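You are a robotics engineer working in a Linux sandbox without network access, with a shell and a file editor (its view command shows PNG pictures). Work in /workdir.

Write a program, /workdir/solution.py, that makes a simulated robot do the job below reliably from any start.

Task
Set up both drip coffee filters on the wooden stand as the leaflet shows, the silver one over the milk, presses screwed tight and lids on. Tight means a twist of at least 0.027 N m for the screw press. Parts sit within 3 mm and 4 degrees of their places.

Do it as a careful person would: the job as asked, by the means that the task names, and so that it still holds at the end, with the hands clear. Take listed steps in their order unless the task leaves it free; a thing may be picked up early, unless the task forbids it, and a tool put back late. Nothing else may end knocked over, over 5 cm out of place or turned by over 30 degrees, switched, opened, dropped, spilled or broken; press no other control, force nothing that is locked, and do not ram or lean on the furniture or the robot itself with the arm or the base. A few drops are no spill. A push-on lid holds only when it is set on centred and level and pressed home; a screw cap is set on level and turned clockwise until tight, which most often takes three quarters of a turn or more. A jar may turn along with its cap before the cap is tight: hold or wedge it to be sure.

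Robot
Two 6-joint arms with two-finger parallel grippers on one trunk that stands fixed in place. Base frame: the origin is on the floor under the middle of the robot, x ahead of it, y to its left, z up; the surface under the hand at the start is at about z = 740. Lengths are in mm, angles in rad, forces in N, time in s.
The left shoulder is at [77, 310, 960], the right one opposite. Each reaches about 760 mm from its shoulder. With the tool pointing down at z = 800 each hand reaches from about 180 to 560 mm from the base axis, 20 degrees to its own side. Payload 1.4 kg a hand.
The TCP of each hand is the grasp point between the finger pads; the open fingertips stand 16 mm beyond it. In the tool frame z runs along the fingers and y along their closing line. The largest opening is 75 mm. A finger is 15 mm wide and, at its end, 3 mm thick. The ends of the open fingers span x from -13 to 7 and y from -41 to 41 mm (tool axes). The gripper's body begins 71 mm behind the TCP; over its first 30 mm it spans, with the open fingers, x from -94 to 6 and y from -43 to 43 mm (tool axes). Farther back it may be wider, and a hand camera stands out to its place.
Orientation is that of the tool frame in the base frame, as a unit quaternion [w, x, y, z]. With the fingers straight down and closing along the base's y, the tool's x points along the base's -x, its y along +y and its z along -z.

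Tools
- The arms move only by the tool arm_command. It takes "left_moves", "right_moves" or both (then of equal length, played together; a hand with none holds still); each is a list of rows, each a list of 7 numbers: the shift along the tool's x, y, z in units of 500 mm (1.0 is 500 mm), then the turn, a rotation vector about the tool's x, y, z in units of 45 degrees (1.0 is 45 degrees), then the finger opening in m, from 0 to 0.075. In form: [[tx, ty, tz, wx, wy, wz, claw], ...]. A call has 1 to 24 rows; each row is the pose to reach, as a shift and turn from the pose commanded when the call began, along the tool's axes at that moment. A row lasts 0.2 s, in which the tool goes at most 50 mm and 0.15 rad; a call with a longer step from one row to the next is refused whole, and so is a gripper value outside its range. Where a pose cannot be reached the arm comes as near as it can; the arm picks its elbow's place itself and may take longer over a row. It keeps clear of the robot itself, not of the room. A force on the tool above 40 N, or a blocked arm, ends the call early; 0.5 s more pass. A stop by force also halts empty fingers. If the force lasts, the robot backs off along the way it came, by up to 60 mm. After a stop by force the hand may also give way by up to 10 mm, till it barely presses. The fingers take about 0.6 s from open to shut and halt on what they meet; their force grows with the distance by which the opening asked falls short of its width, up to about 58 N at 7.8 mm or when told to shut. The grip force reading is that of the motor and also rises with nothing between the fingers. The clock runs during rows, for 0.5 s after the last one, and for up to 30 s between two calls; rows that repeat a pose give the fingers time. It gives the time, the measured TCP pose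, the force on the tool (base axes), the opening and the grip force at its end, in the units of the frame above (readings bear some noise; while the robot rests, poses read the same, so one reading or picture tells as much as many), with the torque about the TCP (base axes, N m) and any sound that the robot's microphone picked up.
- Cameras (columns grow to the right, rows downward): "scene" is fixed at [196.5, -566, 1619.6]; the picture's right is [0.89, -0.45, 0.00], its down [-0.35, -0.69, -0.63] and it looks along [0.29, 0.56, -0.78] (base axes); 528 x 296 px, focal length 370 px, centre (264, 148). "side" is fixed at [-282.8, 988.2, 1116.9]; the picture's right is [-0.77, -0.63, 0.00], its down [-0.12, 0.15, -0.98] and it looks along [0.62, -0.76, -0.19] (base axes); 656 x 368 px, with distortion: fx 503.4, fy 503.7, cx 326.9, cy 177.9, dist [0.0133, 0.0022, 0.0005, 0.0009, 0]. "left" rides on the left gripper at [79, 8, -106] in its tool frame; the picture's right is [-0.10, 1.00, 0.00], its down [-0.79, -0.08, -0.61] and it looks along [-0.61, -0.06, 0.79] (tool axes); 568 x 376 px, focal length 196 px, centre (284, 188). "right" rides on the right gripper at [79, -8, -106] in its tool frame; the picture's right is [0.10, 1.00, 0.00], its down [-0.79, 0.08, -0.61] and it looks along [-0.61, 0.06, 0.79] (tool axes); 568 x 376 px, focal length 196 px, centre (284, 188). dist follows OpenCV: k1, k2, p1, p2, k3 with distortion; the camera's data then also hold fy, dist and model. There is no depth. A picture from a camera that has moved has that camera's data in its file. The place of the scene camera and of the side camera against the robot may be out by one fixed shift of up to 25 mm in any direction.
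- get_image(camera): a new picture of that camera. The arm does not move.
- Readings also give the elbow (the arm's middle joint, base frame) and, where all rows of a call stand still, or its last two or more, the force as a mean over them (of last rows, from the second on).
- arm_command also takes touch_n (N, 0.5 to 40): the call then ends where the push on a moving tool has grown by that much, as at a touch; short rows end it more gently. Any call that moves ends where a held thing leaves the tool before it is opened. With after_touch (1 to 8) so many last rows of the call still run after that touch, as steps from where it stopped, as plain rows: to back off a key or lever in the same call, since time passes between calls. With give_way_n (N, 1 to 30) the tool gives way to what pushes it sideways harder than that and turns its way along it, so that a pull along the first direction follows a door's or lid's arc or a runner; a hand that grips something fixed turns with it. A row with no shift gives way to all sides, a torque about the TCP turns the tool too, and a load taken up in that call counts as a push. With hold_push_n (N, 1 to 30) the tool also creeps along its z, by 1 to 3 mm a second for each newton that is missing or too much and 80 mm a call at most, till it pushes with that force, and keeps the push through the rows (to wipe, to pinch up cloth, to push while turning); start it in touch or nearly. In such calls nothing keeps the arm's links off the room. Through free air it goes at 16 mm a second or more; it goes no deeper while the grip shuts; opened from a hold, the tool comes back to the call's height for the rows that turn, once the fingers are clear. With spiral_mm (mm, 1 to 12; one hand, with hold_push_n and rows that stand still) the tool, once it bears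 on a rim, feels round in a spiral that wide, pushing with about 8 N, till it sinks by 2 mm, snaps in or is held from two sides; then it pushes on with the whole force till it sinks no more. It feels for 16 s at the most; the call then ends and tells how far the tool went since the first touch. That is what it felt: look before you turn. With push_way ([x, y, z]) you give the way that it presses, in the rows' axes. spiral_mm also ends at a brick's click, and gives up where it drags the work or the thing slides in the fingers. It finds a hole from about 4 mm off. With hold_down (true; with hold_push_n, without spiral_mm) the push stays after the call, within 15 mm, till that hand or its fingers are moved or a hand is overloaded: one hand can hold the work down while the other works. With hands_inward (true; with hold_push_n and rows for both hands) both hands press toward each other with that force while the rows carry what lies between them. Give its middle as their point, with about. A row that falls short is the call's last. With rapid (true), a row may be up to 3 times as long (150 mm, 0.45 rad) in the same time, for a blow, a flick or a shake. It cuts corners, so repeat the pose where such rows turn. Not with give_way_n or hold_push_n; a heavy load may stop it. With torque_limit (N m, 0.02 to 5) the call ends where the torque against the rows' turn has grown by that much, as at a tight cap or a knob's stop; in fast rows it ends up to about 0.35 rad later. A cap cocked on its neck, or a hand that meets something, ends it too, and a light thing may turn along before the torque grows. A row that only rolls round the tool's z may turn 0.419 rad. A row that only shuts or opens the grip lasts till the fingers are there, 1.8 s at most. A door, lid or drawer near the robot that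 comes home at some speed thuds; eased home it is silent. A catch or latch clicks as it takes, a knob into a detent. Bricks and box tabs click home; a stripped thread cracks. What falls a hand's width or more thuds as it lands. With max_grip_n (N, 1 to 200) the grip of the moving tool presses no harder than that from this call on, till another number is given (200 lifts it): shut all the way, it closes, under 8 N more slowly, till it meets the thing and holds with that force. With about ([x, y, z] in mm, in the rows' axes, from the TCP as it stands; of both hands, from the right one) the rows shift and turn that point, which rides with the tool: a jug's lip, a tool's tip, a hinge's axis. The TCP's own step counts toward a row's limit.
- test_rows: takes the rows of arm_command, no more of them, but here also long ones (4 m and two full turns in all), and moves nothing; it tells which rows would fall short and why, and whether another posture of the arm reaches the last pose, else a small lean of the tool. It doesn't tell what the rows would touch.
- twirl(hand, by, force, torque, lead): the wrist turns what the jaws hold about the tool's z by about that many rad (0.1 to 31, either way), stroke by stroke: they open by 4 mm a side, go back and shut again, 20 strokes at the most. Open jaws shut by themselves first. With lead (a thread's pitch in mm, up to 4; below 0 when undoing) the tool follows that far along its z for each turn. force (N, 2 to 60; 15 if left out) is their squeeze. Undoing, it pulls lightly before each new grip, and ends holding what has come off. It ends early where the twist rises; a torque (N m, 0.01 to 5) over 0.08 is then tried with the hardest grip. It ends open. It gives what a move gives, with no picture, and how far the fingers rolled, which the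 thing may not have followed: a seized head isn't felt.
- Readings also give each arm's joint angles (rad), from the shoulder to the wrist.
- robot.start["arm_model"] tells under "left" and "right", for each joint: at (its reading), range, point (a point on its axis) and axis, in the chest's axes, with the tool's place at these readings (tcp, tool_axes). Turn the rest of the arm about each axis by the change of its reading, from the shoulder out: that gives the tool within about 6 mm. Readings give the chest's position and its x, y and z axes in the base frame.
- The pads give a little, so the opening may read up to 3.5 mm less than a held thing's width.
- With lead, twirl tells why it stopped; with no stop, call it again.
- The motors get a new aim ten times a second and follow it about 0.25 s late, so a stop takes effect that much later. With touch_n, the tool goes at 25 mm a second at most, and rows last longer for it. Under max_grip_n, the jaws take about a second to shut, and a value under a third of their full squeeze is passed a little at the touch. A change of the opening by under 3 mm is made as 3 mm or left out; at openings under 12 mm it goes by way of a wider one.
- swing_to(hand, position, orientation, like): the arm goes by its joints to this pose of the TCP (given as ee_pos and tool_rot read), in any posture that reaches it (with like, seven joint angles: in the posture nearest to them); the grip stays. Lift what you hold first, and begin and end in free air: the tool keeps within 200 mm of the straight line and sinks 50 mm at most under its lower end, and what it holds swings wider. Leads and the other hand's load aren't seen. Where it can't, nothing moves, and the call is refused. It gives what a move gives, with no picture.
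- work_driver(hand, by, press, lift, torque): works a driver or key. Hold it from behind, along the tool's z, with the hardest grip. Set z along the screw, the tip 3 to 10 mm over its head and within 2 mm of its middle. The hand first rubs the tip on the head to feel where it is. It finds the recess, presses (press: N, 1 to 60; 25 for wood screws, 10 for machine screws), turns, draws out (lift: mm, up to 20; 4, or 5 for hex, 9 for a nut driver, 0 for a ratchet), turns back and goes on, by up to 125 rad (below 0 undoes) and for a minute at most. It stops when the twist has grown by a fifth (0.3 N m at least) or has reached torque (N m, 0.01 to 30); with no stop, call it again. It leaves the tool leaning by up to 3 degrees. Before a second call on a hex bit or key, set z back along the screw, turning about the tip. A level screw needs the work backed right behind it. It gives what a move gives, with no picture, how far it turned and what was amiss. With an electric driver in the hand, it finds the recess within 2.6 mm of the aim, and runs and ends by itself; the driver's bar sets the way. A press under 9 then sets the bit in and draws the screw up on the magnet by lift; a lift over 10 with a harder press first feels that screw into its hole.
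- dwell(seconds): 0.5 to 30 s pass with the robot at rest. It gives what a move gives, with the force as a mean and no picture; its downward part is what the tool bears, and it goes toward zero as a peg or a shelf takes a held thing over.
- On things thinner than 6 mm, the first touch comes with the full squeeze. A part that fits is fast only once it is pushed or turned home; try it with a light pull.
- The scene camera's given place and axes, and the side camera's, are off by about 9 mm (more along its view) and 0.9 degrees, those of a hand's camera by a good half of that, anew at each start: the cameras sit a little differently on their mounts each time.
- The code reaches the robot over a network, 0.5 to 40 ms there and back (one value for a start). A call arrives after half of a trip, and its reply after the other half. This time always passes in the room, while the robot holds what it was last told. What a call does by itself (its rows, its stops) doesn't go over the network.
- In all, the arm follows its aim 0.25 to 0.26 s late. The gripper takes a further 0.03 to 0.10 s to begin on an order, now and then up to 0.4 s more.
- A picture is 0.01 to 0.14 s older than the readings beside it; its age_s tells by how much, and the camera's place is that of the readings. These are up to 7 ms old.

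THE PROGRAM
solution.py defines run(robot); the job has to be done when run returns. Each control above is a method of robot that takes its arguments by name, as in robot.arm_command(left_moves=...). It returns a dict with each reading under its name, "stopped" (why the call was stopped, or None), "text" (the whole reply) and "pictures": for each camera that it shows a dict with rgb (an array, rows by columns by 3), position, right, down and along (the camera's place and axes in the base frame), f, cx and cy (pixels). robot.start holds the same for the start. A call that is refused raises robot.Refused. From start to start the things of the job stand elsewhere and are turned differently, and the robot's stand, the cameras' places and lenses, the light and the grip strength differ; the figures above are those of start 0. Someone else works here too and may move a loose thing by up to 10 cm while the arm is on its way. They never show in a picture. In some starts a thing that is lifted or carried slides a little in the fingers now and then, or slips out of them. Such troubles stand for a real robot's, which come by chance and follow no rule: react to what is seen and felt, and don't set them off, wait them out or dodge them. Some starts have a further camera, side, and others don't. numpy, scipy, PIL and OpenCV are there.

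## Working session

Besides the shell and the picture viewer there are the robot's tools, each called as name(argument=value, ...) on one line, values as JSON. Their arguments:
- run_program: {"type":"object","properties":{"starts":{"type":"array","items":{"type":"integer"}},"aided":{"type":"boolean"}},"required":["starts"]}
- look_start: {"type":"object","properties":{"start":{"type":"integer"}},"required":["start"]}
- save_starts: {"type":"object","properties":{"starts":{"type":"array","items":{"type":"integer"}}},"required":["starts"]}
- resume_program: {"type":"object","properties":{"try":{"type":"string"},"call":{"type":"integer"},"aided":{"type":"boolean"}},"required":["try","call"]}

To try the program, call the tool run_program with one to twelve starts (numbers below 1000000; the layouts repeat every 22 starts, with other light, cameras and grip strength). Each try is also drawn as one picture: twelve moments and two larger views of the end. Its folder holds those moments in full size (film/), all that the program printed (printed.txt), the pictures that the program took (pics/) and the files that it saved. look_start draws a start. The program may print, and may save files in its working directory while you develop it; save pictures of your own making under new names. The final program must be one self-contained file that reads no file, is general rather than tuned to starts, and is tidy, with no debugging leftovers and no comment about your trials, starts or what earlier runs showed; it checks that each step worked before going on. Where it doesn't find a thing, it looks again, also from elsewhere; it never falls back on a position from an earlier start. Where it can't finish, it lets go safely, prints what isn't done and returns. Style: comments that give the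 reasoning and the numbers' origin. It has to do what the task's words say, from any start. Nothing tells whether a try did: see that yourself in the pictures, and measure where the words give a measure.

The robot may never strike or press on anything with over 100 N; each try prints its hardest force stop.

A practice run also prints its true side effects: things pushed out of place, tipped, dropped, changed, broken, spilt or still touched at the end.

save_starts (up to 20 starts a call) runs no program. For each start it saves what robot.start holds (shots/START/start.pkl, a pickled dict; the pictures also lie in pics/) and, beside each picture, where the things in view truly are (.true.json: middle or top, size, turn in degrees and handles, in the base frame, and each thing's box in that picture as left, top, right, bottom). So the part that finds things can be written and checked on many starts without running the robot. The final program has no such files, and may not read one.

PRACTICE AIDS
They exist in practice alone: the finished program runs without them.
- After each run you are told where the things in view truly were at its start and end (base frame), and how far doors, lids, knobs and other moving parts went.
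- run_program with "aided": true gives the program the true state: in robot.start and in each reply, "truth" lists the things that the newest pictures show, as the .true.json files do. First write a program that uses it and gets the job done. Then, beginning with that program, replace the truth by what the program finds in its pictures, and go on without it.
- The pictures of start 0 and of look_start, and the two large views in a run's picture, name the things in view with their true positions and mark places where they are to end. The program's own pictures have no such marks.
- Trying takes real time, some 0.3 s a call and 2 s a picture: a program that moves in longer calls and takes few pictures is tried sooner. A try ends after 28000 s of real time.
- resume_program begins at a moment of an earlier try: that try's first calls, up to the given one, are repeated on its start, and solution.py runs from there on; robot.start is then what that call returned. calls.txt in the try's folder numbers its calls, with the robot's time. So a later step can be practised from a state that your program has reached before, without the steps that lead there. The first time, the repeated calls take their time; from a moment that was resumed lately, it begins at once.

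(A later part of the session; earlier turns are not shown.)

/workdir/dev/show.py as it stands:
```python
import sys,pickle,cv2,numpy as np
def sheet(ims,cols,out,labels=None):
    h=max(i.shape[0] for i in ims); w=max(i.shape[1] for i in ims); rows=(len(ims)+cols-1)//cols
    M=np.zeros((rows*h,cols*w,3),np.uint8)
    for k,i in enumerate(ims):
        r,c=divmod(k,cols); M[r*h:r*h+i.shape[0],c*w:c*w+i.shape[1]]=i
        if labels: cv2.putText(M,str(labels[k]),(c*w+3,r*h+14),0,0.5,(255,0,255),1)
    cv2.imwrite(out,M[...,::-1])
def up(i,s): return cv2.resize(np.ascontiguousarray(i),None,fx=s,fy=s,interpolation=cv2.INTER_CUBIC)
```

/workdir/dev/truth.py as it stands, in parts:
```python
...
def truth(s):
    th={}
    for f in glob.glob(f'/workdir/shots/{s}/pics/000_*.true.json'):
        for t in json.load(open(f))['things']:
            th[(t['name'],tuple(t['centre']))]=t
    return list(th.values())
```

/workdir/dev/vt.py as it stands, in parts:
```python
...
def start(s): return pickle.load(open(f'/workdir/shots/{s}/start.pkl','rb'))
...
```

```bash
cd /workdir; cat src/a_geometry.py src/b_things.py
```

```text
import cv2
import numpy as np

UP = np.array([0.0, 0.0, 1.0])
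TABLE = 740.0
BOARD = 748.0


def rot(vector):
    return cv2.Rodrigues(np.asarray(vector, float))[0]


def rotvec(matrix):
    skew = np.array([matrix[2, 1] - matrix[1, 2], matrix[0, 2] - matrix[2, 0], matrix[1, 0] - matrix[0, 1]]) / 2
    sine = norm(skew)
    return skew if sine < 1e-9 else skew * np.arctan2(sine, (np.trace(matrix) - 1) / 2) / sine


def norm(vector):
    return np.linalg.norm(vector, axis=-1)


def unit(vector):
    return vector / (norm(vector)[..., None] + 1e-12)


def nearest_rotation(matrix):
    u, _, v = np.linalg.svd(matrix)
    return u @ v


def leaning(axis):
    """The shortest turn that takes the vertical to this axis."""
    return rot(unit(np.cross(UP, axis)) * np.arccos(np.clip(axis[2], -1, 1)))


def facing(yaw, tilt):
    """The tool pointing down, tipped forward by tilt and headed along yaw (degrees), its jaws level."""
    return rot(UP * np.radians(yaw)) @ rot([0, -np.radians(tilt), 0]) @ np.diag([-1.0, 1.0, -1.0])


JOINTS = [0, 1, 3, 4, 5, 6]


class Chain:
    def __init__(self, start, hand):
        model, chest = start["arm_model"][hand], np.array(start["chest position"])
        self.zero = np.array(model["at"])[JOINTS]
        self.low, self.high = np.array(model["range"])[JOINTS].T
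        self.points = np.array(model["point"])[JOINTS] + chest
        self.axes = unit(np.array(model["axis"])[JOINTS])
        self.tcp = np.array(model["tcp"]) + chest
        self.tool = nearest_rotation(np.array(model["tool_axes"]).T)
        # Restate the chain with the first joint at 0 and the three wrist axes square to each other.
        square = self.zero.copy()
        square[0], square[4] = 0, np.pi / 2
        self.tcp, self.tool, self.points, self.axes = self.forward(square)
        self.zero = square
        self.wrist = self.points[5] + self.axes[5] * ((self.points[4] - self.points[5]) @ self.axes[5])
        self.wrist_axes = np.array([self.axes[3], self.axes[4], np.cross(self.axes[3], self.axes[4])]).T

    def forward(self, q):
        turn, shift, points, axes = np.eye(3), np.zeros(3), [], []
        for point, axis, angle in zip(self.points, self.axes, q - self.zero):
            points.append(turn @ point + shift)
            axes.append(turn @ axis)
            turn = turn @ rot(axis * angle)
            shift = points[-1] - turn @ point
        return turn @ self.tcp + shift, turn @ self.tool, np.array(points), np.array(axes)

    def inverse(self, position, tool):
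        turn = tool @ self.tool.T
        wrist = position + turn @ (self.wrist - self.tcp) - self.points[0]
        yaw = np.arctan2(wrist[1], wrist[0])
        back = rot(-UP * yaw)
        m = self.wrist_axes.T @ back @ turn @ self.wrist_axes
        pitch, swing, roll = np.arctan2(-m[1, 2], m[2, 2]), np.arcsin(m[0, 2]), np.arctan2(m[0, 1], m[0, 0])
        # Shoulder and elbow make a triangle in the arm's plane, written here as complex numbers z + ix.
        flat = lambda v: complex(v[2], v[0])
        upper, fore = flat(self.points[2] - self.points[1]), flat(self.points[3] - self.points[2])
        goal = flat(back @ wrist + self.points[0] - self.points[1])
        goal -= flat(self.wrist - self.points[3]) * np.exp(1j * pitch)
        cosine = (abs(goal) ** 2 - abs(upper) ** 2 - abs(fore) ** 2) / (2 * abs(upper) * abs(fore))
        if abs(cosine) > 1:
            return None
        elbow = np.arccos(cosine) - np.angle(fore / upper)
        shoulder = np.angle(goal / (upper + fore * np.exp(1j * elbow)))
        return self.zero + [yaw * self.axes[0, 2], shoulder, elbow, pitch - shoulder - elbow, swing, roll]


class Shape:
    """A round part: rims (radius, height, side seen), walls (radius, from, to) and discs (radius, height)."""

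    def __init__(self, rims, walls, discs):
        self.rims, self.walls, self.discs = rims, walls, discs
        self.height = max(wall[2] for wall in walls)
        self.radius = max(wall[0] for wall in walls)


ALL, NEAR, FAR = 0, 1, -1
GLASS = Shape(rims=[(28.2, 82, ALL), (24.6, 82, ALL), (27.5, 0.5, NEAR)], walls=[(28, 0, 82)], discs=[])
SAUCER = Shape(rims=[(40, 8, FAR), (39.7, 6.4, NEAR), (27.5, 17, FAR), (29.3, 17, NEAR), (29.2, 8.3, NEAR)],
               walls=[(23.5, 0, 6), (40, 6, 8), (29.3, 8, 17)], discs=[(40, 7)])
CHAMBER = Shape(rims=[(24.1, 52, ALL), (25.7, 0.4, NEAR)], walls=[(26, 0, 52)], discs=[(26, 0)])
PRESS = Shape(rims=[(21.8, 2, FAR), (21.8, 0, NEAR), (6.8, 33, FAR)],
              walls=[(22, 0, 2), (4.4, 2, 21), (7, 21, 33)], discs=[(22, 1), (7, 32)])
LID = Shape(rims=[(29, 6, FAR), (29, 5, NEAR), (6.2, 24.3, FAR), (6.4, 13.5, NEAR)],
            walls=[(22.5, 0, 5), (29, 5, 6), (6.5, 13, 25)], discs=[(29, 5.5), (18, 9.5), (6.5, 24)])

STAND_HALF = np.array([115.0, 60.0])
STAND_TOP = 761.0
RECESS_FLOOR = 751.0
RECESS_RADIUS = 29.4
RECESS_AT = 60.0


class Unknown:
    """Numbers that the pictures refine: how far they now lie from their prior, and how far they may."""

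    def __init__(self, spread):
        self.spread = np.array(spread, float)
        self.value = np.zeros(len(self.spread))


class Thing:
    def __init__(self, position, turn):
        self.put(position, turn, np.zeros(6))

    def put(self, position, turn, spread, axes=np.eye(3)):
        self.prior, self.axes, self.error = (np.array(position, float), turn), axes, Unknown(spread)

    def loosen(self, spread):
        self.put(self.position, self.turn, spread)

    @property
    def position(self):
        return self.prior[0] + self.axes @ self.error.value[:3]

    @property
    def turn(self):
        return rot(self.axes @ self.error.value[3:]) @ self.prior[1]

    def twists(self):
        return np.vstack([slides(self.axes.T), turns(self.position, self.axes.T)])


def slides(directions):
    return np.hstack([directions, np.zeros_like(directions)])


def turns(points, directions):
    return np.hstack([np.cross(points, directions), directions])


def line(start, end, count):
    share = (np.arange(count) + 0.5)[:, None] / count
    return np.hstack([start + share * np.subtract(end, start), np.tile(unit(np.subtract(end, start)), (count, 1))])


def arc(radius, height, start, end, count):
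    angle = start + (end - start) * (np.arange(count) + 0.5) / count
    c, s, zero = np.cos(angle), np.sin(angle), np.zeros(count)
    return np.array([radius * c, radius * s, zero + height, -s, c, zero]).T


def outline(shape, distance, step):
    """Points and tangents of the edges seen from this distance along x, one every step mm."""
    pieces = []
    for radius, height, side in shape.rims:
        graze = np.arccos(radius / max(distance, radius))
        start, end = {ALL: (0, 2 * np.pi), NEAR: (-graze, graze), FAR: (graze, 2 * np.pi - graze)}[side]
        pieces.append(arc(radius, height, start, end, int(np.ceil(radius * (end - start) / step))))
    for radius, low, high in shape.walls:
        if high - low > 7:
            x = radius ** 2 / max(distance, radius)
            for y in np.sqrt(radius ** 2 - x ** 2) * np.array([1, -1]):
                pieces.append(line([x, y, low], [x, y, high], int(np.ceil((high - low) / step))))
    return np.vstack(pieces)


def toward(eye, position, axis):
    """Axes with z along the part's axis and x toward the eye, and the eye's distance from that axis."""
    across = np.cross(axis, eye - position)
    y = unit(across)
    return np.stack([np.cross(y, axis), y, axis + 0 * y], -1), norm(across)


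class Part(Thing):
    def __init__(self, name, shape, position=np.zeros(3), axis=UP):
        super().__init__(position, leaning(axis))
        self.name, self.shape = name, shape

    @property
    def axis(self):
        return self.turn[:, 2]

    @property
    def lean(self):
        return np.degrees(np.arccos(min(self.axis[2], 1)))

    def edges(self, eye, step):
        frame, distance = toward(eye, self.position, self.axis)
        local = outline(self.shape, distance, step)
        return self.position + local[:, :3] @ frame.T, local[:, 3:] @ frame.T

    def hides(self, eye, points):
        hidden = np.zeros(len(points), bool)
        if self.shape is GLASS:
            return hidden
        start, way = (points - self.position) @ self.turn, unit(eye - points) @ self.turn
        for radius, height in self.shape.discs:
            far = (height - start[:, 2]) / (way[:, 2] + 1e-9)
            hidden |= (far > 1) & (norm(start[:, :2] + far[:, None] * way[:, :2]) < radius - 0.5)
        a, b = (way[:, :2] ** 2).sum(1), (start[:, :2] * way[:, :2]).sum(1)
        for radius, low, high in self.shape.walls:
            square = b ** 2 - a * ((start[:, :2] ** 2).sum(1) - (radius - 0.3) ** 2)
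            for sign in (1, -1):
                far = (sign * np.sqrt(abs(square)) - b) / a
                height = start[:, 2] + far * way[:, 2]
                hidden |= (square > 0) & (far > 1) & (height > low) & (height < high) & (far < norm(eye - points))
        return hidden


class Stand(Thing):
    name = "stand"

    def recess(self, side):
        return self.position + self.turn @ [side * RECESS_AT, 0, RECESS_FLOOR - TABLE]

    def edges(self, eye, step):
        eye, top = (eye - self.position) @ self.turn, STAND_TOP - TABLE
        corners = STAND_HALF * [[1, 1], [-1, 1], [-1, -1], [1, -1]]
        pieces = [arc(RECESS_RADIUS, top, 0, 2 * np.pi, int(185 / step)) + [x, 0, 0, 0, 0, 0]
                  for x in (RECESS_AT, -RECESS_AT)]
        for a, b in zip(corners, np.roll(corners, -1, 0)):
            seen = (eye[:2] - a) @ unit(a + b) > 0
            for height in (top, 1.2) if seen else (top,):
                pieces.append(line([*a, height], [*b, height], int(norm(b - a) / step / 2)))
        local = np.vstack(pieces)
        return self.position + local[:, :3] @ self.turn.T, local[:, 3:] @ self.turn.T

    def hides(self, eye, points):
        local = (points - self.position) @ self.turn
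        return (abs(local[:, :2]) < STAND_HALF - 1).all(1) & (local[:, 2] < STAND_TOP - TABLE - 0.5)


# One finger in the tool frame, y counted from its inner face.
FINGER_BACK = np.array([[6.5, 2.2, 13.5], [6.5, 7.1, -12.5], [6.5, 24.0, -52.0]])
FINGER_FACE = np.array([[-6.0, 0, 11.5], [-14.0, 0, 3.0], [-26.0, 0, -14.5]])
FINGER_HULL = np.array([[7, 0, 16], [7, 3, 16], [-8, 0, 16], [-8, 3, 16], [7, 8, -13], [7, 0, -62], [7, 27, -62],
                        [-62, 0, -62], [-62, 27, -62]], float)
PALM_HULL = np.array([[x, y, z] for x in (7, -94) for y in (-62, 62) for z in (-58, -130)], float)


def on_finger(points, side, opening):
    return (points + [0, opening / 2, 0]) * [1, side, 1]


def finger_edges(opening):
    pieces = []
    for side in (1, -1):
        for corners in (FINGER_BACK, FINGER_FACE):
            corners = on_finger(corners, side, opening)
            pieces += [line(a, b, int(norm(b - a) / 3)) for a, b in zip(corners, corners[1:])]
    return np.vstack(pieces)
```

```bash
cd /workdir; cat src/c_vision.py; cat dev/vt.py
```

```text
class Hand:
    """How one arm and its camera truly lie against their readings."""

    def __init__(self, start, name):
        self.name, self.chain = name, Chain(start, name)
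        self.side = 1 if name == "left" else -1
        position, tool = self.chain.forward(np.array(start["arm_model"][name]["at"])[JOINTS])[:2]
        eye, look = camera_of(start["pictures"][name])
        self.mount = (eye - position) @ tool, tool.T @ look
        self.error = Unknown([0.006] * 3 + [0.05] * 3 + [15] * 3 + [6] * 3 + [0.006] * 3)

    def forward(self, q):
        position, tool, points, axes = self.chain.forward(q + self.error.value[:6])
        return position + self.error.value[6:9], tool, points + self.error.value[6:9], axes

    def inverse(self, position, tool):
        q = self.chain.inverse(position - self.error.value[6:9], tool)
        return None if q is None else q - self.error.value[:6]

    def camera(self, position, tool):
        value = self.error.value
        return position + tool @ (self.mount[0] + value[9:12]), tool @ rot(value[12:]) @ self.mount[1]


def camera_of(picture):
    axes = np.array([picture["right"], picture["down"], picture["along"]], float)
    return np.array(picture["position"], float), nearest_rotation(axes.T)


def sample(image, pixels):
    flat = (pixels.reshape(-1, 2) - 0.5).astype(np.float32)
    # remap takes at most 32767 rows or columns.
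    padded = np.vstack([flat, np.zeros((256 - len(flat) % 256, 2), np.float32)]).reshape(-1, 256, 2)
    values = cv2.remap(image, padded, None, cv2.INTER_LINEAR, borderMode=cv2.BORDER_REPLICATE)
    return values.reshape(padded.shape[0] * 256, -1)[:len(flat)].reshape(pixels.shape[:-1] + (values[0, 0].size,))


class View:
    def __init__(self, hand, picture, opening):
        self.hand, self.opening = hand, opening
        self.focal, self.centre = picture["f"], np.array([picture["cx"], picture["cy"]])
        self.image = cv2.GaussianBlur(picture["rgb"].astype(np.float32), (0, 0), 0.6)
        eye, look = camera_of(picture)
        tool = look @ hand.mount[1].T
        self.q = hand.chain.inverse(eye - tool @ hand.mount[0], tool)
        self.error = Unknown([0.003, 0.002, 0.002, 0.003, 0.003, 0.003])
        self.update()
        self.mask_hand()

    def update(self):
        self.position, self.tool, points, axes = self.hand.forward(self.q + self.error.value)
        self.eye, self.look = self.hand.camera(self.position, self.tool)
        self.joint_twists = turns(points, axes)
        self.hand_twists = np.vstack([self.joint_twists, slides(np.eye(3)), slides(self.tool.T),
                                      turns(self.eye, self.tool.T)])

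    def mask_hand(self):
        self.free = np.ones(self.image.shape[:2], np.uint8)
        for hull in (PALM_HULL, on_finger(FINGER_HULL, 1, self.opening), on_finger(FINGER_HULL, -1, self.opening)):
            pixels = self.project(self.position + hull @ self.tool.T)[0]
            cv2.fillConvexPoly(self.free, cv2.convexHull(pixels.astype(np.int32)), 0)
        self.free = cv2.erode(self.free, np.ones((7, 7), np.uint8), borderValue=0)

    def project(self, points):
        local = (points - self.eye) @ self.look
        depth = np.maximum(local[..., 2], 1)
        return local[..., :2] / depth[..., None] * self.focal + self.centre, depth

    def ground(self, pixels, height):
        rays = np.hstack([(pixels - self.centre) / self.focal, np.ones((len(pixels), 1))]) @ self.look.T
        return self.eye + rays * ((height - self.eye[2]) / np.minimum(rays[:, 2], -1e-6))[:, None]

    def shows(self, pixels):
        index = np.clip(pixels, 0, np.array(self.free.shape[::-1]) - 1).astype(int)
        return self.free[index[..., 1], index[..., 0]] > 0

    def normals(self, points, tangents):
        pixels, depth = self.project(points)
        along = unit(self.project(points + 0.1 * tangents)[0] - pixels)
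        return pixels, along[..., ::-1] * [1, -1], depth

    def find_edges(self, pixels, normals, reach):
        steps = np.arange(-reach - 1, reach + 1.1, 0.5)
        lines = pixels[:, None] + normals[:, None] * steps[:, None]
        profile = sum(sample(self.image, lines + normals[:, None, ::-1] * [k, -k]) for k in (-1, 0, 1)) / 3
        slope = norm(profile[:, 2:] - profile[:, :-2])
        before, here, after, steps = slope[:, :-2], slope[:, 1:-1], slope[:, 2:], steps[2:-2]
        merit = ((here > before) & (here >= after)) * np.sqrt(here) * np.exp(-(steps / reach) ** 2)
        best = np.arange(len(pixels)), merit.argmax(1)
        bend = np.minimum(before[best] - 2 * here[best] + after[best], -1e-6)
        offset = steps[best[1]] + 0.25 * (before[best] - after[best]) / bend
        strength = np.where(merit[best] > 0, here[best], 0)
        return pixels + normals * np.where(strength > 0, offset, 0)[:, None], strength ** 2 / (strength ** 2 + 8 ** 2)

    def misfit(self, points, targets, normals):
        pixels, depth = self.project(points)
        inward = -((pixels - self.centre) * normals).sum(1, keepdims=True)
        pull = np.hstack([normals * self.focal, inward]) @ self.look.T / depth[:, None]
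        return ((pixels - targets) * normals).sum(1), np.hstack([pull, np.cross(points, pull)])


def match(view, thing, others, reach):
    """The thing's edges that the view can show, in the thing's own axes, and where the picture has them."""
    points, tangents = thing.edges(view.eye, 3.5 * norm(view.eye - thing.position) / view.focal)
    pixels, normals, _ = view.normals(points, tangents)
    keep = view.shows(pixels)
    for other in others:
        if keep.any():
            keep &= ~other.hides(view.eye, points)
    targets, weights = view.find_edges(pixels[keep], normals[keep], reach)
    return (points[keep] - thing.position) @ thing.turn, targets, normals[keep], weights


def fit(views, things, reaches, others=(), hands=(), move_views=True):
    unknowns = [owner.error for owner in [*things, *hands, *(views if move_views else ())]]
    ends = np.cumsum([len(unknown.value) for unknown in unknowns])
    where = {unknown: np.arange(end - len(unknown.value), end) for unknown, end in zip(unknowns, ends)}
    stiffness = 1 / np.maximum(np.concatenate([unknown.spread for unknown in unknowns]), 1e-5) ** 2
    for reach in reaches:
        matches = [(view, thing, *match(view, thing, [*things, *others], reach)) for view in views for thing in things]
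        scale = 0.2 + reach / 6
        for _ in range(3):
            normal = np.diag(stiffness)
            gradient = stiffness * np.concatenate([unknown.value for unknown in unknowns])
            agreement = {thing: np.zeros(2) for thing in things}
            for view, thing, local, targets, normals, weights in matches:
                miss, wrench = view.misfit(thing.position + local @ thing.turn.T, targets, normals)
                agreement[thing] += (weights * np.exp(-miss ** 2 / 2)).sum(), len(miss)
                weights = weights / (1 + (miss / scale) ** 2) / (2 * scale) ** 2
                moves = [(thing.error, thing.twists()), (view.error, -view.joint_twists),
                         (view.hand.error, -view.hand_twists)]
                index = np.concatenate([where[unknown] for unknown, _ in moves if unknown in where])
                jacobian = wrench @ np.vstack([twists for unknown, twists in moves if unknown in where]).T
                normal[np.ix_(index, index)] += (jacobian.T * weights) @ jacobian
                gradient[index] += jacobian.T @ (weights * miss)
            step = np.linalg.solve(normal, -gradient)
            for unknown in unknowns:
                unknown.value += step[where[unknown]]
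            for view in views:
                view.update()
    for thing in things:
        thing.points_seen = agreement[thing][1]
        thing.agreement = agreement[thing][0] / max(thing.points_seen, 1)


def fit_camera_mount(views):
    hand = views[0].hand
    combined = View.__new__(View)
    combined.__dict__.update(views[0].__dict__)
    combined.image = np.sort(np.array([view.image.max(2) for view in views]), 0)[-2]
    edges = finger_edges(combined.opening)
    shift = hand.error.value[9:12]

    def seen():
        combined.update()
        points = combined.position + edges[:, :3] @ combined.tool.T
        return points, *combined.normals(points, edges[:, 3:] @ combined.tool.T)[:2]

    def contrast(candidate):
        shift[:] = candidate
        _, pixels, normals = seen()
        return abs(sample(combined.image, pixels + 2 * normals) - sample(combined.image, pixels - 2 * normals)).sum()

    steps = np.arange(-18, 19, 3.0)
    shift[:] = max(([x, y, z] for x in steps for y in steps for z in steps), key=contrast)
    for reach in (5, 3, 2, 2):
        points, pixels, normals = seen()
        targets, weights = combined.find_edges(pixels, normals, reach)
        miss, wrench = combined.misfit(points, targets, normals)
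        weights = np.sqrt(weights / (1 + (miss / (reach / 4)) ** 2))
        shift += np.linalg.lstsq(wrench[:, :3] @ combined.tool * weights[:, None], miss * weights, rcond=None)[0]
    for view in views:
        view.update()
        view.mask_hand()
    return np.median(abs(miss))
import sys,pickle,time,glob; sys.path.insert(0,'/workdir/dev')
exec(''.join(open(f).read() for f in sorted(glob.glob('/workdir/src/[a-y]_*.py'))))
from show import *; from truth import truth
np.set_printoptions(precision=1,suppress=True,linewidth=190)
def start(s): return pickle.load(open(f'/workdir/shots/{s}/start.pkl','rb'))
SH={'glass of':GLASS,'tumbler':GLASS,'saucer':SAUCER,'chamber':CHAMBER,'screw press':PRESS,'filter lid':LID}
def true_things(T):
    out=[]
    for t in T:
        if 'stand' in t['name']: out.insert(0,Stand([*t['centre'][:2],TABLE],rot(UP*np.radians(t['yaw']))))
        for k,sh in SH.items():
            if k in t['name'] and t['tilt']<2: out.append(Part(t['name'],sh,[*t['centre'][:2],t['foot_top_z'][0]]))
    return out
def overlay(v,things,s=2,col=(0,255,0),others=None,mask=False):
    im=up(v.image.clip(0,255).astype(np.uint8),s)
    if mask: im[up(v.free,s)==0,2]=160
    for t in things:
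        P,T=t.edges(v.eye,3.5*norm(v.eye-t.position)/v.focal); px,n,_=v.normals(P,T); k=v.shows(px)
        for o in (others or things): k&=~o.hides(v.eye,P)
        for u in px[k]: cv2.circle(im,tuple(((u*s-.5)*16).astype(int).tolist()),9,col,-1,cv2.LINE_AA,4)
    return im
def crop(im,v,X,r,s=2,size=400):
    u=(v.project(np.array(X,float))[0]*s).astype(int); r=int(r*s); im=np.pad(im,((r,r),(r,r),(0,0))); u=u.clip(0,np.array(im.shape[1::-1])-2*r)
    return cv2.resize(im[u[1]:u[1]+2*r,u[0]:u[0]+2*r],(size,size),interpolation=cv2.INTER_AREA if 2*r>size else cv2.INTER_LINEAR)
def resid(V,things,acc,maxd=400,reach=2):
    for v in V:
        for t in things:
            if norm(v.eye-t.position)>maxd: continue
            loc,tg,n,w=match(v,t,things,reach)
            if not len(loc): continue
            P=t.position+loc@t.turn.T; miss,wr=v.misfit(P,tg,n); g=wr[:,:3]@t.turn; e=(v.eye-t.position)@t.turn
            for l,m,gg,ww in zip(loc,miss,g,w):
                if t.name=='stand':
                    c=np.array([np.sign(l[0])*60,0]); r=norm(l[:2]-c)
                    if abs(r-RECESS_RADIUS)<.1: o=unit(l[:2]-c); key=('stand','recess',0)
                    else: ax=int(abs(abs(l[1])-STAND_HALF[1])<.01); o=np.eye(2)[ax]*np.sign(l[ax]); key=('stand','xy'[ax],round(l[2]))
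                    key+=('near' if o@(e[:2]-l[:2])>0 else 'far',)
                else:
                    r=round(float(norm(l[:2])),1); o=unit(l[:2]); z=round(float(l[2]),1); sh=t.shape
                    nm=t.name.replace('filter ','')[:12]
                    if any(abs(r-a)<.06 and abs(z-b)<.06 for a,b,_ in sh.rims): key=(nm,r,z,'near' if o@unit(e[:2])>0.5 else 'far' if o@unit(e[:2])<-0.5 else 'side')
                    else: key=(nm,r,'wall','')
                acc.setdefault(key,[]).append((m,gg[:2]@o,gg[2],ww))
def report(acc):
    last=None
    for k in sorted(acc,key=str):
        a=np.array(acc[k]); w=a[:,3]/(1+(a[:,0]/0.7)**2); g=np.hypot(a[:,1],a[:,2]); sg=np.sign(a[:,1]+1e-9)
        d=-a[:,0]*sg/g
        print(('\n%-13s'%k[0] if k[0]!=last else '')+' |%s %s %s: %+.1f~%.1f w%.1f'%(*k[1:],np.median(d),1.48*np.median(abs(d-np.median(d))),a[:,3].mean()),end=''); last=k[0]
    print()
```

```bash
cd /workdir; cat dev/base2.py; cat dev/lib5.py; cat dev/t2.py dev/t3.py dev/show.py dev/truth.py; cat dev/exp6.py dev/exp7.py
```

```text
import numpy as np, pickle, cv2, time
from scipy.spatial.transform import Rotation as Rot
np.set_printoptions(precision=1,suppress=True,linewidth=170)
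def rot(v):
    t=np.sqrt(v[0]*v[0]+v[1]*v[1]+v[2]*v[2])
    return cv2.Rodrigues(np.asarray(v,float))[0] if t>1e-12 else np.eye(3)
def rvec(R): return Rot.from_matrix(R).as_rotvec()
def quat(q): return Rot.from_quat([q[1],q[2],q[3],q[0]]).as_matrix()
DOWN=np.diag([-1.,1,-1]); UP=np.array([0,0,1.])
def ori(yaw,tilt,roll=0):
    return rot([0,0,np.radians(yaw)])@rot([0,-np.radians(tilt),0])@DOWN@rot([0,0,np.radians(roll)])
J=[0,1,3,4,5,6]
class Chain:
    def __init__(s,start,hand):
        m=start['arm_model'][hand]; c=np.array(start['chest position'])
        s.at=np.array(m['at'])[J]; s.lo,s.hi=np.array(m['range'])[J].T
        s.pt=np.array(m['point'])[J]+c; ax=np.array(m['axis'])[J]; s.ax=ax/np.linalg.norm(ax,axis=1)[:,None]
        s.tcp=np.array(m['tcp'])+c; U,_,V=np.linalg.svd(np.array(m['tool_axes']).T); s.R=U@V
    def fk(s,q,full=False):
        R=np.eye(3); t=np.zeros(3); P=[];A=[]
        for i in range(6):
            P.append(R@s.pt[i]+t); A.append(R@s.ax[i])
            Ri=rot(s.ax[i]*(q[i]-s.at[i])); t=t+R@(s.pt[i]-Ri@s.pt[i]); R=R@Ri
        if full: return R@s.tcp+t,R@s.R,np.array(P),np.array(A)
        return R@s.tcp+t,R@s.R
    def ik(s,p,R,q0=None,it=60):
        q=(s.at if q0 is None else q0).copy()
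        for _ in range(it):
            pp,RR,P,A=s.fk(q,True)
            e=np.r_[p-pp,200*rvec(R@RR.T)]
            if np.linalg.norm(e)<0.01: break
            Jm=np.vstack([np.cross(A,pp-P).T,200*A.T])
            d=np.linalg.solve(Jm.T@Jm+9*np.eye(6),Jm.T@e)
            d*=min(1,0.4/max(1e-9,abs(d).max()))
            q=q+d; q[2]=max(q[2],-0.2)
        return q,np.linalg.norm(e)
LOG=[]
class Arm:
    def __init__(s,robot,h,dq=(0,)*6,shift=(0,0,0)):
        s.r=robot; s.h=h; s.last=robot.start; s.C=Chain(robot.start,h); s.dq=np.radians(dq); s.shift=np.array(shift,float)
        s.w=0.075; s.qc=s.q.copy(); s.qd=s.q.copy(); s.sag=np.zeros(6); s.band=np.array([3,11,8,6.5,5,6])*1e-3; s.dir=np.zeros(6); s.verbose=True
        s.p,s.R=s.pose(); s.F=np.zeros(3); s.push=np.zeros(6)
    @property
    def q(s): return np.array(s.last[s.h+'_joint angles'])[J]
    def pose(s,q=None):
        p,R=s.C.fk((s.q if q is None else q)+s.dq); return p+s.shift,R
    def solve(s,p,R,seed):
        q,e=s.C.ik(p-s.shift,R,seed+s.dq); q=q-s.dq
        if e>0.5 or (q<s.C.lo+0.02).any() or (q>s.C.hi-0.02).any(): raise RuntimeError(f'unreachable {p} {q} {e}')
        return q
    def scale(s,q):
        P=s.C.fk(q,True)[2]; k=np.ones(6); k[1]=np.linalg.norm(P[3][:2]-P[0][:2])/400; return k
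    def play(s,poses,w=None,learn=True,tag='',F=None,**kw):
        w=s.w if w is None else w; F0=s.F; F=s.F if F is None else np.array(F,float); k=0
        for i in range(0,len(poses),24):
            p0,R0=s.C.fk(s.qc); rows=[]; moved=np.zeros(6); qcs=[]
            qc=s.qc-s.push; qd=s.qd.copy(); seed=qd.copy()
            for p,R in poses[i:i+24]:
                seed=q=s.solve(p,R,seed); d=q-qd; mv=abs(d)>0.0009
                moved=np.where(mv,np.where(np.sign(d)==s.dir,moved,0)+abs(d),moved)
                s.dir=np.where(mv,np.sign(d),s.dir); qd=np.where(mv,q,qd)
                qc=np.where(mv,q-s.sag+s.dir*s.band*s.scale(q),qc); qcs.append(qc)
                k+=1; s.F=F0+(F-F0)*k/len(poses); pp,_,P,Ax=s.C.fk(q,True); s.push=np.cross(Ax,pp-P)@s.F/1000/np.array([80,80,80,10,10,10])
                pc,Rc=s.C.fk(qc+s.push); rows.append([float(x) for x in (*(R0.T@(pc-p0)/500),*(rvec(R0.T@Rc)/(np.pi/4)),w)])
            s.last=s.r.arm_command(**{s.h+'_moves':rows},**kw); s.w=w; s.qc=qc+s.push; s.qd=s.q.copy(); s.p,s.R=p,R
            if s.last['stopped']:
                print('STOP',s.last['stopped']); s.qc=s.q.copy(); s.p,s.R=s.pose(); break
            if learn: s.sag+=np.where(moved>0.002,0.5*(s.q-q),0)
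        s.note(tag); return s.last
    def go(s,p=None,R=None,w=None,speed=30,n=None,**kw):
        p=s.p if p is None else np.array(p,float); R=s.R if R is None else R
        a=rvec(R@s.R.T); L=max(np.linalg.norm(p-s.p)/speed,np.linalg.norm(a)/min(0.085,speed/200))
        n=n or int(np.ceil(L+1.5*min(L*4,1)+0.01))
        u=np.arange(1,n+1)/n; u=0.5*u+0.5*(1-np.cos(np.pi*u))/2
        return s.play([(s.p+(p-s.p)*t,rot(a*t)@s.R) for t in u],w,**kw)
    def settle(s,tol=0.7,tag=''):
        for i in range(4):
            if np.linalg.norm(s.pose()[0]-s.p)<tol: break
            s.play([(s.p,s.R)]*1,tag=' settle')
    def grip(s,w,**kw):
        s.last=s.r.arm_command(**{s.h+'_moves':[[0,0,0,0,0,0,w]]},**kw); s.w=w; s.note('grip')
    def note(s,tag):
        mp,mR=s.pose(); h=s.h
        if s.verbose: print(tag,h[0],s.last['time_s'],s.p,'err',(mp-s.p),np.degrees(rvec(mR@s.R.T)),'F',s.last[h+'_contact_force'],'Tz',s.last[h+'_wrist_torque'][2],'w',s.last[h+'_grip_width'],s.last[h+'_gripper_force'],s.last['stopped'] or '',s.last.get('sound',''))
    def snap(s,tag='',cam=None):
        r=s.r.get_image(camera=cam or s.h)
        LOG.append(dict(tag=tag,hand=s.h,cam=cam or s.h,reply=r,last={k:v for k,v in s.last.items() if k!='pictures'},pose=s.pose()))
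        return r
def save(): pickle.dump(LOG,open('log.pkl','wb'))
def tr(rep,*names):
    print('   TRUTH',[(t['name'][-10:],t['centre'],t['yaw'],t['tilt'],t['foot_top_z']) for t in rep.get('truth',[]) if any(n in t['name'] for n in names) and ('press' not in t['name'] or t['centre'][1]<100)])
CAM=np.array([79,0,-106.])
def tru(A,name,near=None):
    c=[t for t in A.seen if name in t['name']]
    t=c[-1] if near is None else min(c[::-1],key=lambda t:np.linalg.norm(np.array(t['centre'][:2])-near[:2])//30)
    return t
def see(A,tag='',cam=None):
    r=A.snap(tag,cam); SEEN.extend(t for t in r.get('truth',[]) if 'size' in t)
SEEN=[]
def radial(A,p): return np.degrees(np.arctan2(p[1]-(300 if A.h=='left' else -300),p[0]-60))
def look(A,X,tilt,dist,off=18,dyaw=0):
    R=ori(radial(A,X)+dyaw,tilt); a=np.radians(37.5-off); d=np.array([-np.sin(a),0,np.cos(a)])
    return X-dist*R@d-R@CAM,R
def mintilt(A,ps,lo=10):
    for t in range(lo,70,3):
        try:
            for p in ps: A.solve(np.array(p,float),ori(radial(A,p),t),A.C.at)
            if all(A.solve(np.array(p,float),ori(radial(A,p),t),A.C.at)[2]<2.75 for p in ps): return t
        except RuntimeError: pass
def home(A):
    s=1 if A.h=='left' else -1
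    A.go([330,s*300,max(A.p[2],930)],ori(0,20),w=0.075,speed=45)
def show(A,*names):
    print('   ',A.last['time_s'],[(t['name'][-10:],t['centre'],t['tilt'],t['foot_top_z']) for t in A.last.get('truth',[]) if any(n in t['name'] for n in names) and abs(t['centre'][1])<150],'err',A.pose()[0]-A.p,'F',A.last[A.h+'_contact_force'],'w',A.last[A.h+'_grip_width'])
def transfer(A,B,name,gz,w,to,z1,force=10,near=None,photo=True):
    t=tru(A,name,near); p=np.array([*t['centre'][:2],t['foot_top_z'][0]]); q=np.array([*to[:2],z1])
    tilt=mintilt(A,[p+[0,0,gz+30],q+[0,0,gz+30]]); print(name,'tilt',tilt)
    R=ori(radial(A,p),tilt); g=p+[0,0,gz]
    A.go(g-R[:,2]*110+[0,0,20],R,w=w,speed=45); see(A,'pre '+name)
    t=tru(A,name,near); p=np.array([*t['centre'][:2],t['foot_top_z'][0]]); g=p+[0,0,gz]
    A.go(g+[0,0,30]-R[:,2]*10); A.go(g,speed=10); see(A,'at '+name)
    A.grip(0,max_grip_n=force); print('  grip',A.last[A.h+'_grip_width'],A.pose()[0]-g)
    A.go(g+[0,0,30],speed=10); see(A,'held '+name)
    A.go(A.p-[0,0,-90]-90*R[:,2]*[1,1,0]/np.linalg.norm(R[:2,2]))
    if photo:
        X=np.array([400,0,930.]); A.go(X+[0,0,gz],ori(radial(A,X),tilt))
        for bt,d in ((70,170),(90,170)):
            B.go(*look(B,X,bt,d,22),w=0.0); see(B,'side '+name)
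        s=1 if A.h=='left' else -1; ax=np.array([-.66,-s*-.75*-1,0]); v=X-B.p; v[2]=0; v/=np.linalg.norm(v); k=np.cross(UP,v)
        if 'milk' not in name:
            Q=rot(k*0.6); A.go(X+Q@[0,0,gz],Q@A.R); see(B,'under '+name)
        home(B)
    R=ori(radial(A,q),tilt); A.go(q+[0,0,gz+30],R); see(A,'over '+name)
    t=tru(A,name,q); off=np.array([*t['centre'][:2],t['foot_top_z'][0]])-A.pose()[0]; print('  held off',off,t['tilt'])
    A.go(q-off+[0,0,14],speed=10); see(A,'near '+name); show(A,name)
    A.go(q-off-[0,0,4],speed=6,learn=False); see(A,'in '+name); show(A,name)
    A.go(A.pose()[0],n=2,learn=False); A.grip(w); A.go(A.p+[0,0,25],speed=10); see(A,'left '+name); show(A,name)
    A.go(A.p-R[:,2]*80+[0,0,10]); see(A,'after '+name); home(A)
    return tru(A,name,q)
exec(open('/workdir/dev/vt.py').read())
K=pickle.load(open('/workdir/dev/ba.pkl','rb')); acc={}
for s in (0,5,9,13):
    st=start(s); L=pickle.load(open(f'/workdir/runs/005_start{s}/log.pkl','rb'))
    for i,h in enumerate(('left','right')):
        hand=Hand(st,h); hand.error.value[:]=K[s]['H'][i]
        V=[View(hand,e['reply']['pictures'][h],75) for e in L if e['cam']==h][::2]; fit_camera_mount(V); o=''
        hand.mount=(hand.mount[0]+hand.error.value[9:12],hand.mount[1]); hand.error.value[9:12]=0; hand.error.spread[9:12]=0.1
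        for k in (0.99,1.01,1.0):
            things=true_things(truth(s))
            for t in things: t.loosen([.3,.3,0,0,0,0.005 if t.name=='stand' else 0])
            for v in V: v.focal=195.5*k
            fit(V,things,(5,3,2,2),hands=[hand]); o+=' k%.2f: agree %.3f sd %.2f'%(k,np.mean([t.agreement for t in things]),np.std([v.error.value for v in V])*1e3)
        print(s,h,o); resid(V,things,acc)
report(acc)
exec(open('/workdir/dev/vt.py').read())
K=pickle.load(open('/workdir/dev/ba.pkl','rb')); acc={}; OUT=[]
for s in (0,5,9,13):
    st=start(s); L=pickle.load(open(f'/workdir/runs/005_start{s}/log.pkl','rb'))
    for i,h in enumerate(('left','right')):
        hand=Hand(st,h); hand.error.value[:]=K[s]['H'][i]; E=[e for e in L if e['cam']==h]
        V=[View(hand,e['reply']['pictures'][h],75) for e in E]; fit_camera_mount(V); o=''
        things=true_things(truth(s))
        for t in things: t.loosen([.05,.05,0,0,0,0.005 if t.name=='stand' else 0])
        fit(V,things,(6,4,3,2))
        for v in V: v.error.spread*=5
        fit(V,things,(3,2,2))
        OUT.append(dict(s=s,h=h,x=hand.error.value.copy(),q=[v.q for v in V],eye=[v.eye for v in V],look=[v.look for v in V],qr=[np.array(e['last'][h+'_joint angles'])[JOINTS] for e in E],tag=[e['tag'] for e in E]))
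pickle.dump(OUT,open('/workdir/dev/poses.pkl','wb'))
import sys,pickle,cv2,numpy as np
def sheet(ims,cols,out,labels=None):
    h=max(i.shape[0] for i in ims); w=max(i.shape[1] for i in ims); rows=(len(ims)+cols-1)//cols
    M=np.zeros((rows*h,cols*w,3),np.uint8)
    for k,i in enumerate(ims):
        r,c=divmod(k,cols); M[r*h:r*h+i.shape[0],c*w:c*w+i.shape[1]]=i
        if labels: cv2.putText(M,str(labels[k]),(c*w+3,r*h+14),0,0.5,(255,0,255),1)
    cv2.imwrite(out,M[...,::-1])
def up(i,s): return cv2.resize(np.ascontiguousarray(i),None,fx=s,fy=s,interpolation=cv2.INTER_CUBIC)
import json,glob
def truth(s):
    th={}
    for f in glob.glob(f'/workdir/shots/{s}/pics/000_*.true.json'):
        for t in json.load(open(f))['things']:
            th[(t['name'],tuple(t['centre']))]=t
    return list(th.values())
def gl(A):
    t=[t for t in A.last['truth'] if 'tumb' in t['name']][0]; p=A.pose()[0]
    print('  t',A.last['time_s'],'tcp',p,'rel',np.array(t['centre'])-p,t['tilt'],'w',A.last['right_grip_width'],A.last['right_gripper_force'],'F',A.last['right_contact_force'],'qc-q',(A.qc-A.q)*1e3)
def run(robot):
  try:
    A=Arm(robot,'right',[-0.44,-0.4,0.24,-0.02,-0.69,-0.88],[-1.9,1.5,-1.7]); A.verbose=False; A.seen=SEEN; home(A); see(A)
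    for force in (10,10,25):
        p=np.array([*tru(A,'tumb')['centre'][:2],748.]); R=ori(radial(A,p),30); g=p+[0,0,62]
        A.go(g-R[:,2]*110+[0,0,20],R,w=0.075,speed=45); see(A); p=np.array([*tru(A,'tumb')['centre'][:2],748.]); g=p+[0,0,62]
        A.go(g+[0,0,30]-R[:,2]*10); A.go(g,speed=10); see(A); gl(A)
        for i in range(2): A.last=robot.dwell(seconds=1.5); gl(A)
        A.grip(0,max_grip_n=force); gl(A)
        for i in range(4): A.go(A.p+[0,0,8],speed=8); gl(A)
        A.last=robot.dwell(seconds=3); gl(A); see(A)
        t=tru(A,'tumb'); A.go(A.p-[0,0,t['foot_top_z'][0]-747],speed=8,learn=False); A.grip(0.075); A.go(A.p+[0,0,60])
  finally: save()
def run(robot):
    AA=[Arm(robot,h) for h in ('left','right')]; D=[]; rng=np.random.default_rng(1)
    def send(qs,tag,w=0.075,**kw):
        mv={}
        for A,Q in zip(AA,qs):
            p0,R0=A.C.fk(A.qc); rows=[]
            for q in Q:
                pc,Rc=A.C.fk(q); rows.append([float(x) for x in (*(R0.T@(pc-p0)/500),*(rvec(R0.T@Rc)/(np.pi/4)),w)])
            mv[A.h+'_moves']=rows
        r=robot.arm_command(**mv,**kw)
        for A,Q in zip(AA,qs):
            q0=A.q; A.last=r; D.append(dict(h=A.h,tag=tag,qc0=A.qc,qc=Q[-1],q0=q0,q=A.q,n=len(Q),F=r[A.h+'_contact_force'],T=r[A.h+'_wrist_torque'],t=r['time_s'],stop=r['stopped'])); A.qc=Q[-1]
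    def ease(n): u=np.arange(1,n+1)/n; return 0.5*u+0.25*(1-np.cos(np.pi*u))
    def to(T,n,tag): send([[A.qc+(t-A.qc)*u for u in ease(n)] for A,t in zip(AA,T)],tag)
    for r,z,tilt in ((330,950,0),(450,930,20),(520,930,45),(570,930,35),(620,930,55)):
        T=[A.solve(np.array([60+r,s*300,z]),ori(0,tilt),A.C.at) for A,s in zip(AA,(1,-1))]
        to(T,12,'go')
        for i in range(10):
            a=rng.choice([-1,1],6)*np.array([20,30,30,30,30,30])*1e-3*rng.uniform(0.6,1.4,6)
            to([t+a for t in T],4,'out'); to(T,5,'back')
        for w in (0.055,0.075): send([[A.qc] for A in AA],'grip',w,max_grip_n=10)
        if r in (450,570):
            for js in ([0,3,4],[1],[2]):
                step=np.zeros(6); step[js]=np.array([1.5,4,3,1.5,1.5,1.5])[js]*1e-3
                for sg in [1]*12+[-1]*20+[1]*8: send([[A.qc+sg*step] for A in AA],'stair%d'%js[0])
    pickle.dump(D,open('id.pkl','wb'))
```

View /workdir/start0/pics/000_scene.png

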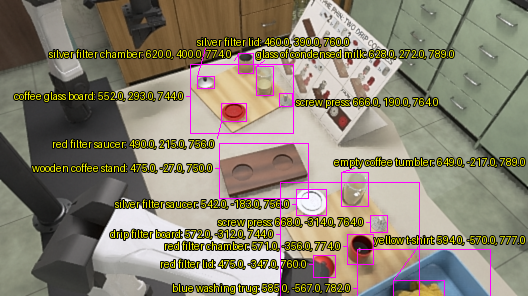

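```bash
cd /workdir; cat dev/exp2.py; cat > dev/t5.py <<'E'
exec(open('/workdir/dev/vt.py').read())
ims=[]
for s in (0,5,9,13):
    st=start(s)
    ims+=[st['pictures'][h]['rgb'] for h in ('left','right')]
sheet(ims,2,'/workdir/pics/a.png')
for s in range(22):
    T=truth(s)
    print(s,' '.join('%s(%d,%d%s)'%(''.join(w[0] for w in t['name'].split()),*t['centre'][:2],(' t%d'%t['tilt'] if t['tilt']>1 else '')+(' y%d'%t['yaw'] if 'stand' in t['name'] or 'board' in t['name'] else '')) for t in sorted(T,key=lambda t:t['name']) if 'size' in t and 'shirt' not in t['name']))
E
python dev/t5.py
```

```text
def get(rep,name,near):
    c=[t for t in rep['truth'] if name in t['name']]
    return min(c,key=lambda t:np.linalg.norm(np.array(t['centre'][:2])-near[:2]))
def st(A):
    p=get(A.last,'press',A.p); c=get(A.last,'red filter chamber',A.p)
    print('    press',p['centre'],p['yaw'],p['tilt'],p['foot_top_z'],'chamber',c['centre'],c['yaw'],c['tilt'],'rel',(p['yaw']-c['yaw'])%360,'Tz',A.last['right_wrist_torque'][2],'F',A.last['right_contact_force'],'err',A.pose()[0]-A.p,A.last['text'].split('chest axes')[1][55:])
def run(robot):
  try:
    pass
    if 'arm_model' not in robot.start: robot.start['arm_model']=pickle.load(open('/workdir/shots/0/start.pkl','rb'))['arm_model']
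    A=Arm(robot,'right',[-0.44,-0.4,0.24,-0.02,-0.69,-0.88],[-1.9,1.5,-1.7]); A.w=0.024; A.verbose=False
    p,R=A.C.fk(A.q); q=Rot.from_matrix(R).as_quat()
    r=robot.swing_to(hand='right',position=[float(x) for x in p],orientation=[float(x) for x in np.roll(q,1)]); A.last=r; print(r['right_ee_pos'],p,r['stopped'])
    c=np.array([389,-148.5,796.]); A.snap()
    A.go(c+[0,0,30],ori(25+50,15)); A.go(c,speed=8)
    for k in range(12):
        A.grip(0,max_grip_n=20); A.go(F=[0,0,-9],n=3,learn=False); st(A)
        for y in (25,-25):
            A.go(None,ori(y,15),learn=False); st(A)
        A.go(F=[0,0,0],n=3,learn=False)
        A.grip(0.024); A.go(None,ori(75,15),learn=False)
  finally: save()
0 bwt(585,-567) cgb(552,293 y-79) dfb(572,-312 y-90) ect(649,-217) gocm(628,272) rfc(571,-356) rfl(475,-347) rfs(490,215) sp(666,190) sp(668,-314) sfc(620,400) sfl(460,390) sfs(542,-183) wcs(475,-27 y171)
1 bwt(585,-517) cgb(572,350 y-90) dfb(572,-262 y-90) ect(649,-263) gocm(665,315) rfc(565,-172) rfl(481,-345) rfs(439,311 t17) sp(491,439) sp(649,-174) sfc(622,427) sfl(540,275) sfs(439,-211 t17) wcs(457,56 y55)
2 bwt(585,-567) cgb(579,299 y-91) dfb(572,-312 y-90) ect(628,-211) gocm(647,200) rfc(638,-407) rfl(501,-363) rfs(461,299) sp(488,199) sp(572,-312) sfc(642,442 t14) sfl(520,438 t18) sfs(532,-172 t15) wcs(549,-19 y-176)
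3 bwt(585,-517) cgb(561,337 y-93) dfb(572,-262 y-90) ect(710,-179 t17) gocm(665,300) rfc(666,-342) rfl(560,-257) rfs(453,335) sp(655,385) sp(647,-261) sfc(599,476 t17) sfl(448,462 t18) sfs(522,-145) wcs(489,55 y-167)
4 cgb(558,303 y-94) dfb(572,-312 y-90) ect(714,-212 t14) gocm(576,218) rfc(707,-378 t17) rfl(453,-356) rfs(440,213) sp(442,298) sp(561,-397) sfc(647,399) sfl(454,416) sfs(497,-247) wcs(558,-4 y56)
5 bwt(585,-617) cgb(541,270 y-97) dfb(565,-345 y-92) ect(685,-258) gocm(575,159) rfc(571,-364) rfl(487,-412) rfs(445,237) sp(636,225) sp(676,-355) sfc(458,359) sfl(548,389) sfs(507,-247) wcs(462,-34 y81)
6 bwt(585,-517) cgb(572,350 y-90) dfb(557,-257 y-91) ect(581,-220) gocm(672,309) rfc(665,-294) rfl(442,-293) rfs(479,291) sp(574,400) sp(543,-345) sfc(479,389) sfl(494,473) sfs(472,-151) wcs(508,31 y89)
7 bwt(585,-567) cgb(560,272 y-90) dfb(572,-312 y-90) ect(622,-223) gocm(653,175) rfc(653,-335) rfl(513,-401) rfs(457,221) sp(440,410 t21) sp(504,-310) sfc(554,179) sfl(530,346) sfs(509,-185) wcs(462,29 y15)
8 bwt(585,-517) cgb(572,350 y-90) dfb(572,-262 y-90) ect(690,-227) gocm(615,256) rfc(638,-310) rfl(553,-189) rfs(461,301) sp(690,427) sp(530,-323) sfc(598,429) sfl(492,489 t17) sfs(449,-180) wcs(462,62 y-89)
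9 bwt(585,-567) cgb(569,277 y-87) dfb(560,-282 y-89) ect(558,-366) gocm(651,180) rfc(676,-361) rfl(452,-327) rfs(478,224) sp(615,389) sp(582,-281) sfc(665,295) sfl(500,358) sfs(468,-173) wcs(488,7 y168)
10 bwt(585,-617) cgb(572,250 y-90) dfb(572,-362 y-90) ect(623,-324) gocm(678,179) rfc(603,-435) rfl(473,-391) rfs(515,388 t17) sp(471,183) sp(574,-235) sfc(567,138) sfl(463,288) sfs(451,-299) wcs(509,-72 y-149)
11 bwt(585,-567) cgb(556,298 y-87) dfb(572,-312 y-90) ect(711,-191 t16) gocm(585,174) rfc(695,-399) rfl(491,-331) rfs(462,184) sp(476,419) sp(564,-278) sfc(549,387) sfl(651,429) sfs(525,-184) wcs(495,-15 y-158)
12 bwt(585,-567) cgb(556,290 y-98) dfb(572,-312 y-90) ect(709,-298 t18) gocm(633,173) rfc(603,-401) rfl(451,-384) rfs(478,181) sp(462,297) sp(504,-310) sfc(637,298) sfl(520,397) sfs(523,-211) wcs(527,-26 y156)
13 bwt(585,-517) cgb(556,360 y-82) dfb(572,-262 y-90) ect(650,-162) gocm(641,297) rfc(664,-329) rfl(482,-334) rfs(486,252) sp(601,367) sp(577,-302) sfc(489,378) sfl(510,482) sfs(480,-178) wcs(531,34 y59)
14 bwt(585,-567) cgb(564,314 y-91) dfb(572,-312 y-90) ect(583,-229) gocm(582,203) rfc(658,-331) rfl(468,-360) rfs(525,318) sp(631,311) sp(565,-390) sfc(654,408) sfl(557,432) sfs(437,-218 t16) wcs(530,25 y-77)
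15 bwt(585,-567) cgb(578,284 y-91) dfb(572,-312 y-90) ect(652,-225) gocm(611,201) rfc(707,-338 t17) rfl(525,-386) rfs(463,215) sp(639,277) sp(569,-191) sfc(657,403) sfl(443,411 t13) sfs(469,-234) wcs(456,5 y-69)
16 bwt(585,-617) cgb(545,205 y-109) dfb(572,-362 y-90) ect(651,-234) gocm(560,171) rfc(671,-311) rfl(453,-428) rfs(453,168) sp(573,285) sp(640,-457) sfc(662,223) sfl(487,346) sfs(437,-324 t16) wcs(506,-94 y-15)
17 bwt(585,-567) cgb(572,300 y-90) dfb(572,-312 y-90) ect(673,-220) gocm(656,239) rfc(647,-382) rfl(538,-375) rfs(438,170 t16) sp(567,413) sp(649,-305) sfc(566,333) sfl(444,417 t16) sfs(523,-271) wcs(489,-51 y159)
18 bwt(585,-567) cgb(569,303 y-87) dfb(576,-286 y-95) ect(705,-221) gocm(451,269) rfc(559,-274) rfl(489,-306) rfs(542,207) sp(569,303) sp(564,-173) sfc(663,269) sfl(451,422 t20) sfs(447,-205 t15) wcs(454,15 y120)
19 bwt(585,-567) cgb(567,311 y-91) dfb(572,-312 y-90) ect(580,-169 t17) gocm(656,161 t13) rfc(580,-395) rfl(497,-382) rfs(491,247) sp(567,311) sp(643,-291) sfc(581,385) sfl(493,335) sfs(450,-229) wcs(500,31 y107)
20 bwt(585,-517) cgb(543,348 y-83) dfb(572,-262 y-90) ect(596,-133) gocm(664,220 t18) rfc(691,-324) rfl(477,-277) rfs(453,251) sp(640,356) sp(572,-262) sfc(542,493 t14) sfl(519,378) sfs(485,-165) wcs(510,29 y-26)
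21 bwt(585,-567) cgb(542,286 y-92) dfb(572,-312 y-90) ect(715,-187 t13) gocm(582,182) rfc(651,-336) rfl(466,-366) rfs(483,261) sp(605,283) sp(572,-312) sfc(581,392) sfl(454,388) sfs(514,-218) wcs(519,14 y27)
```

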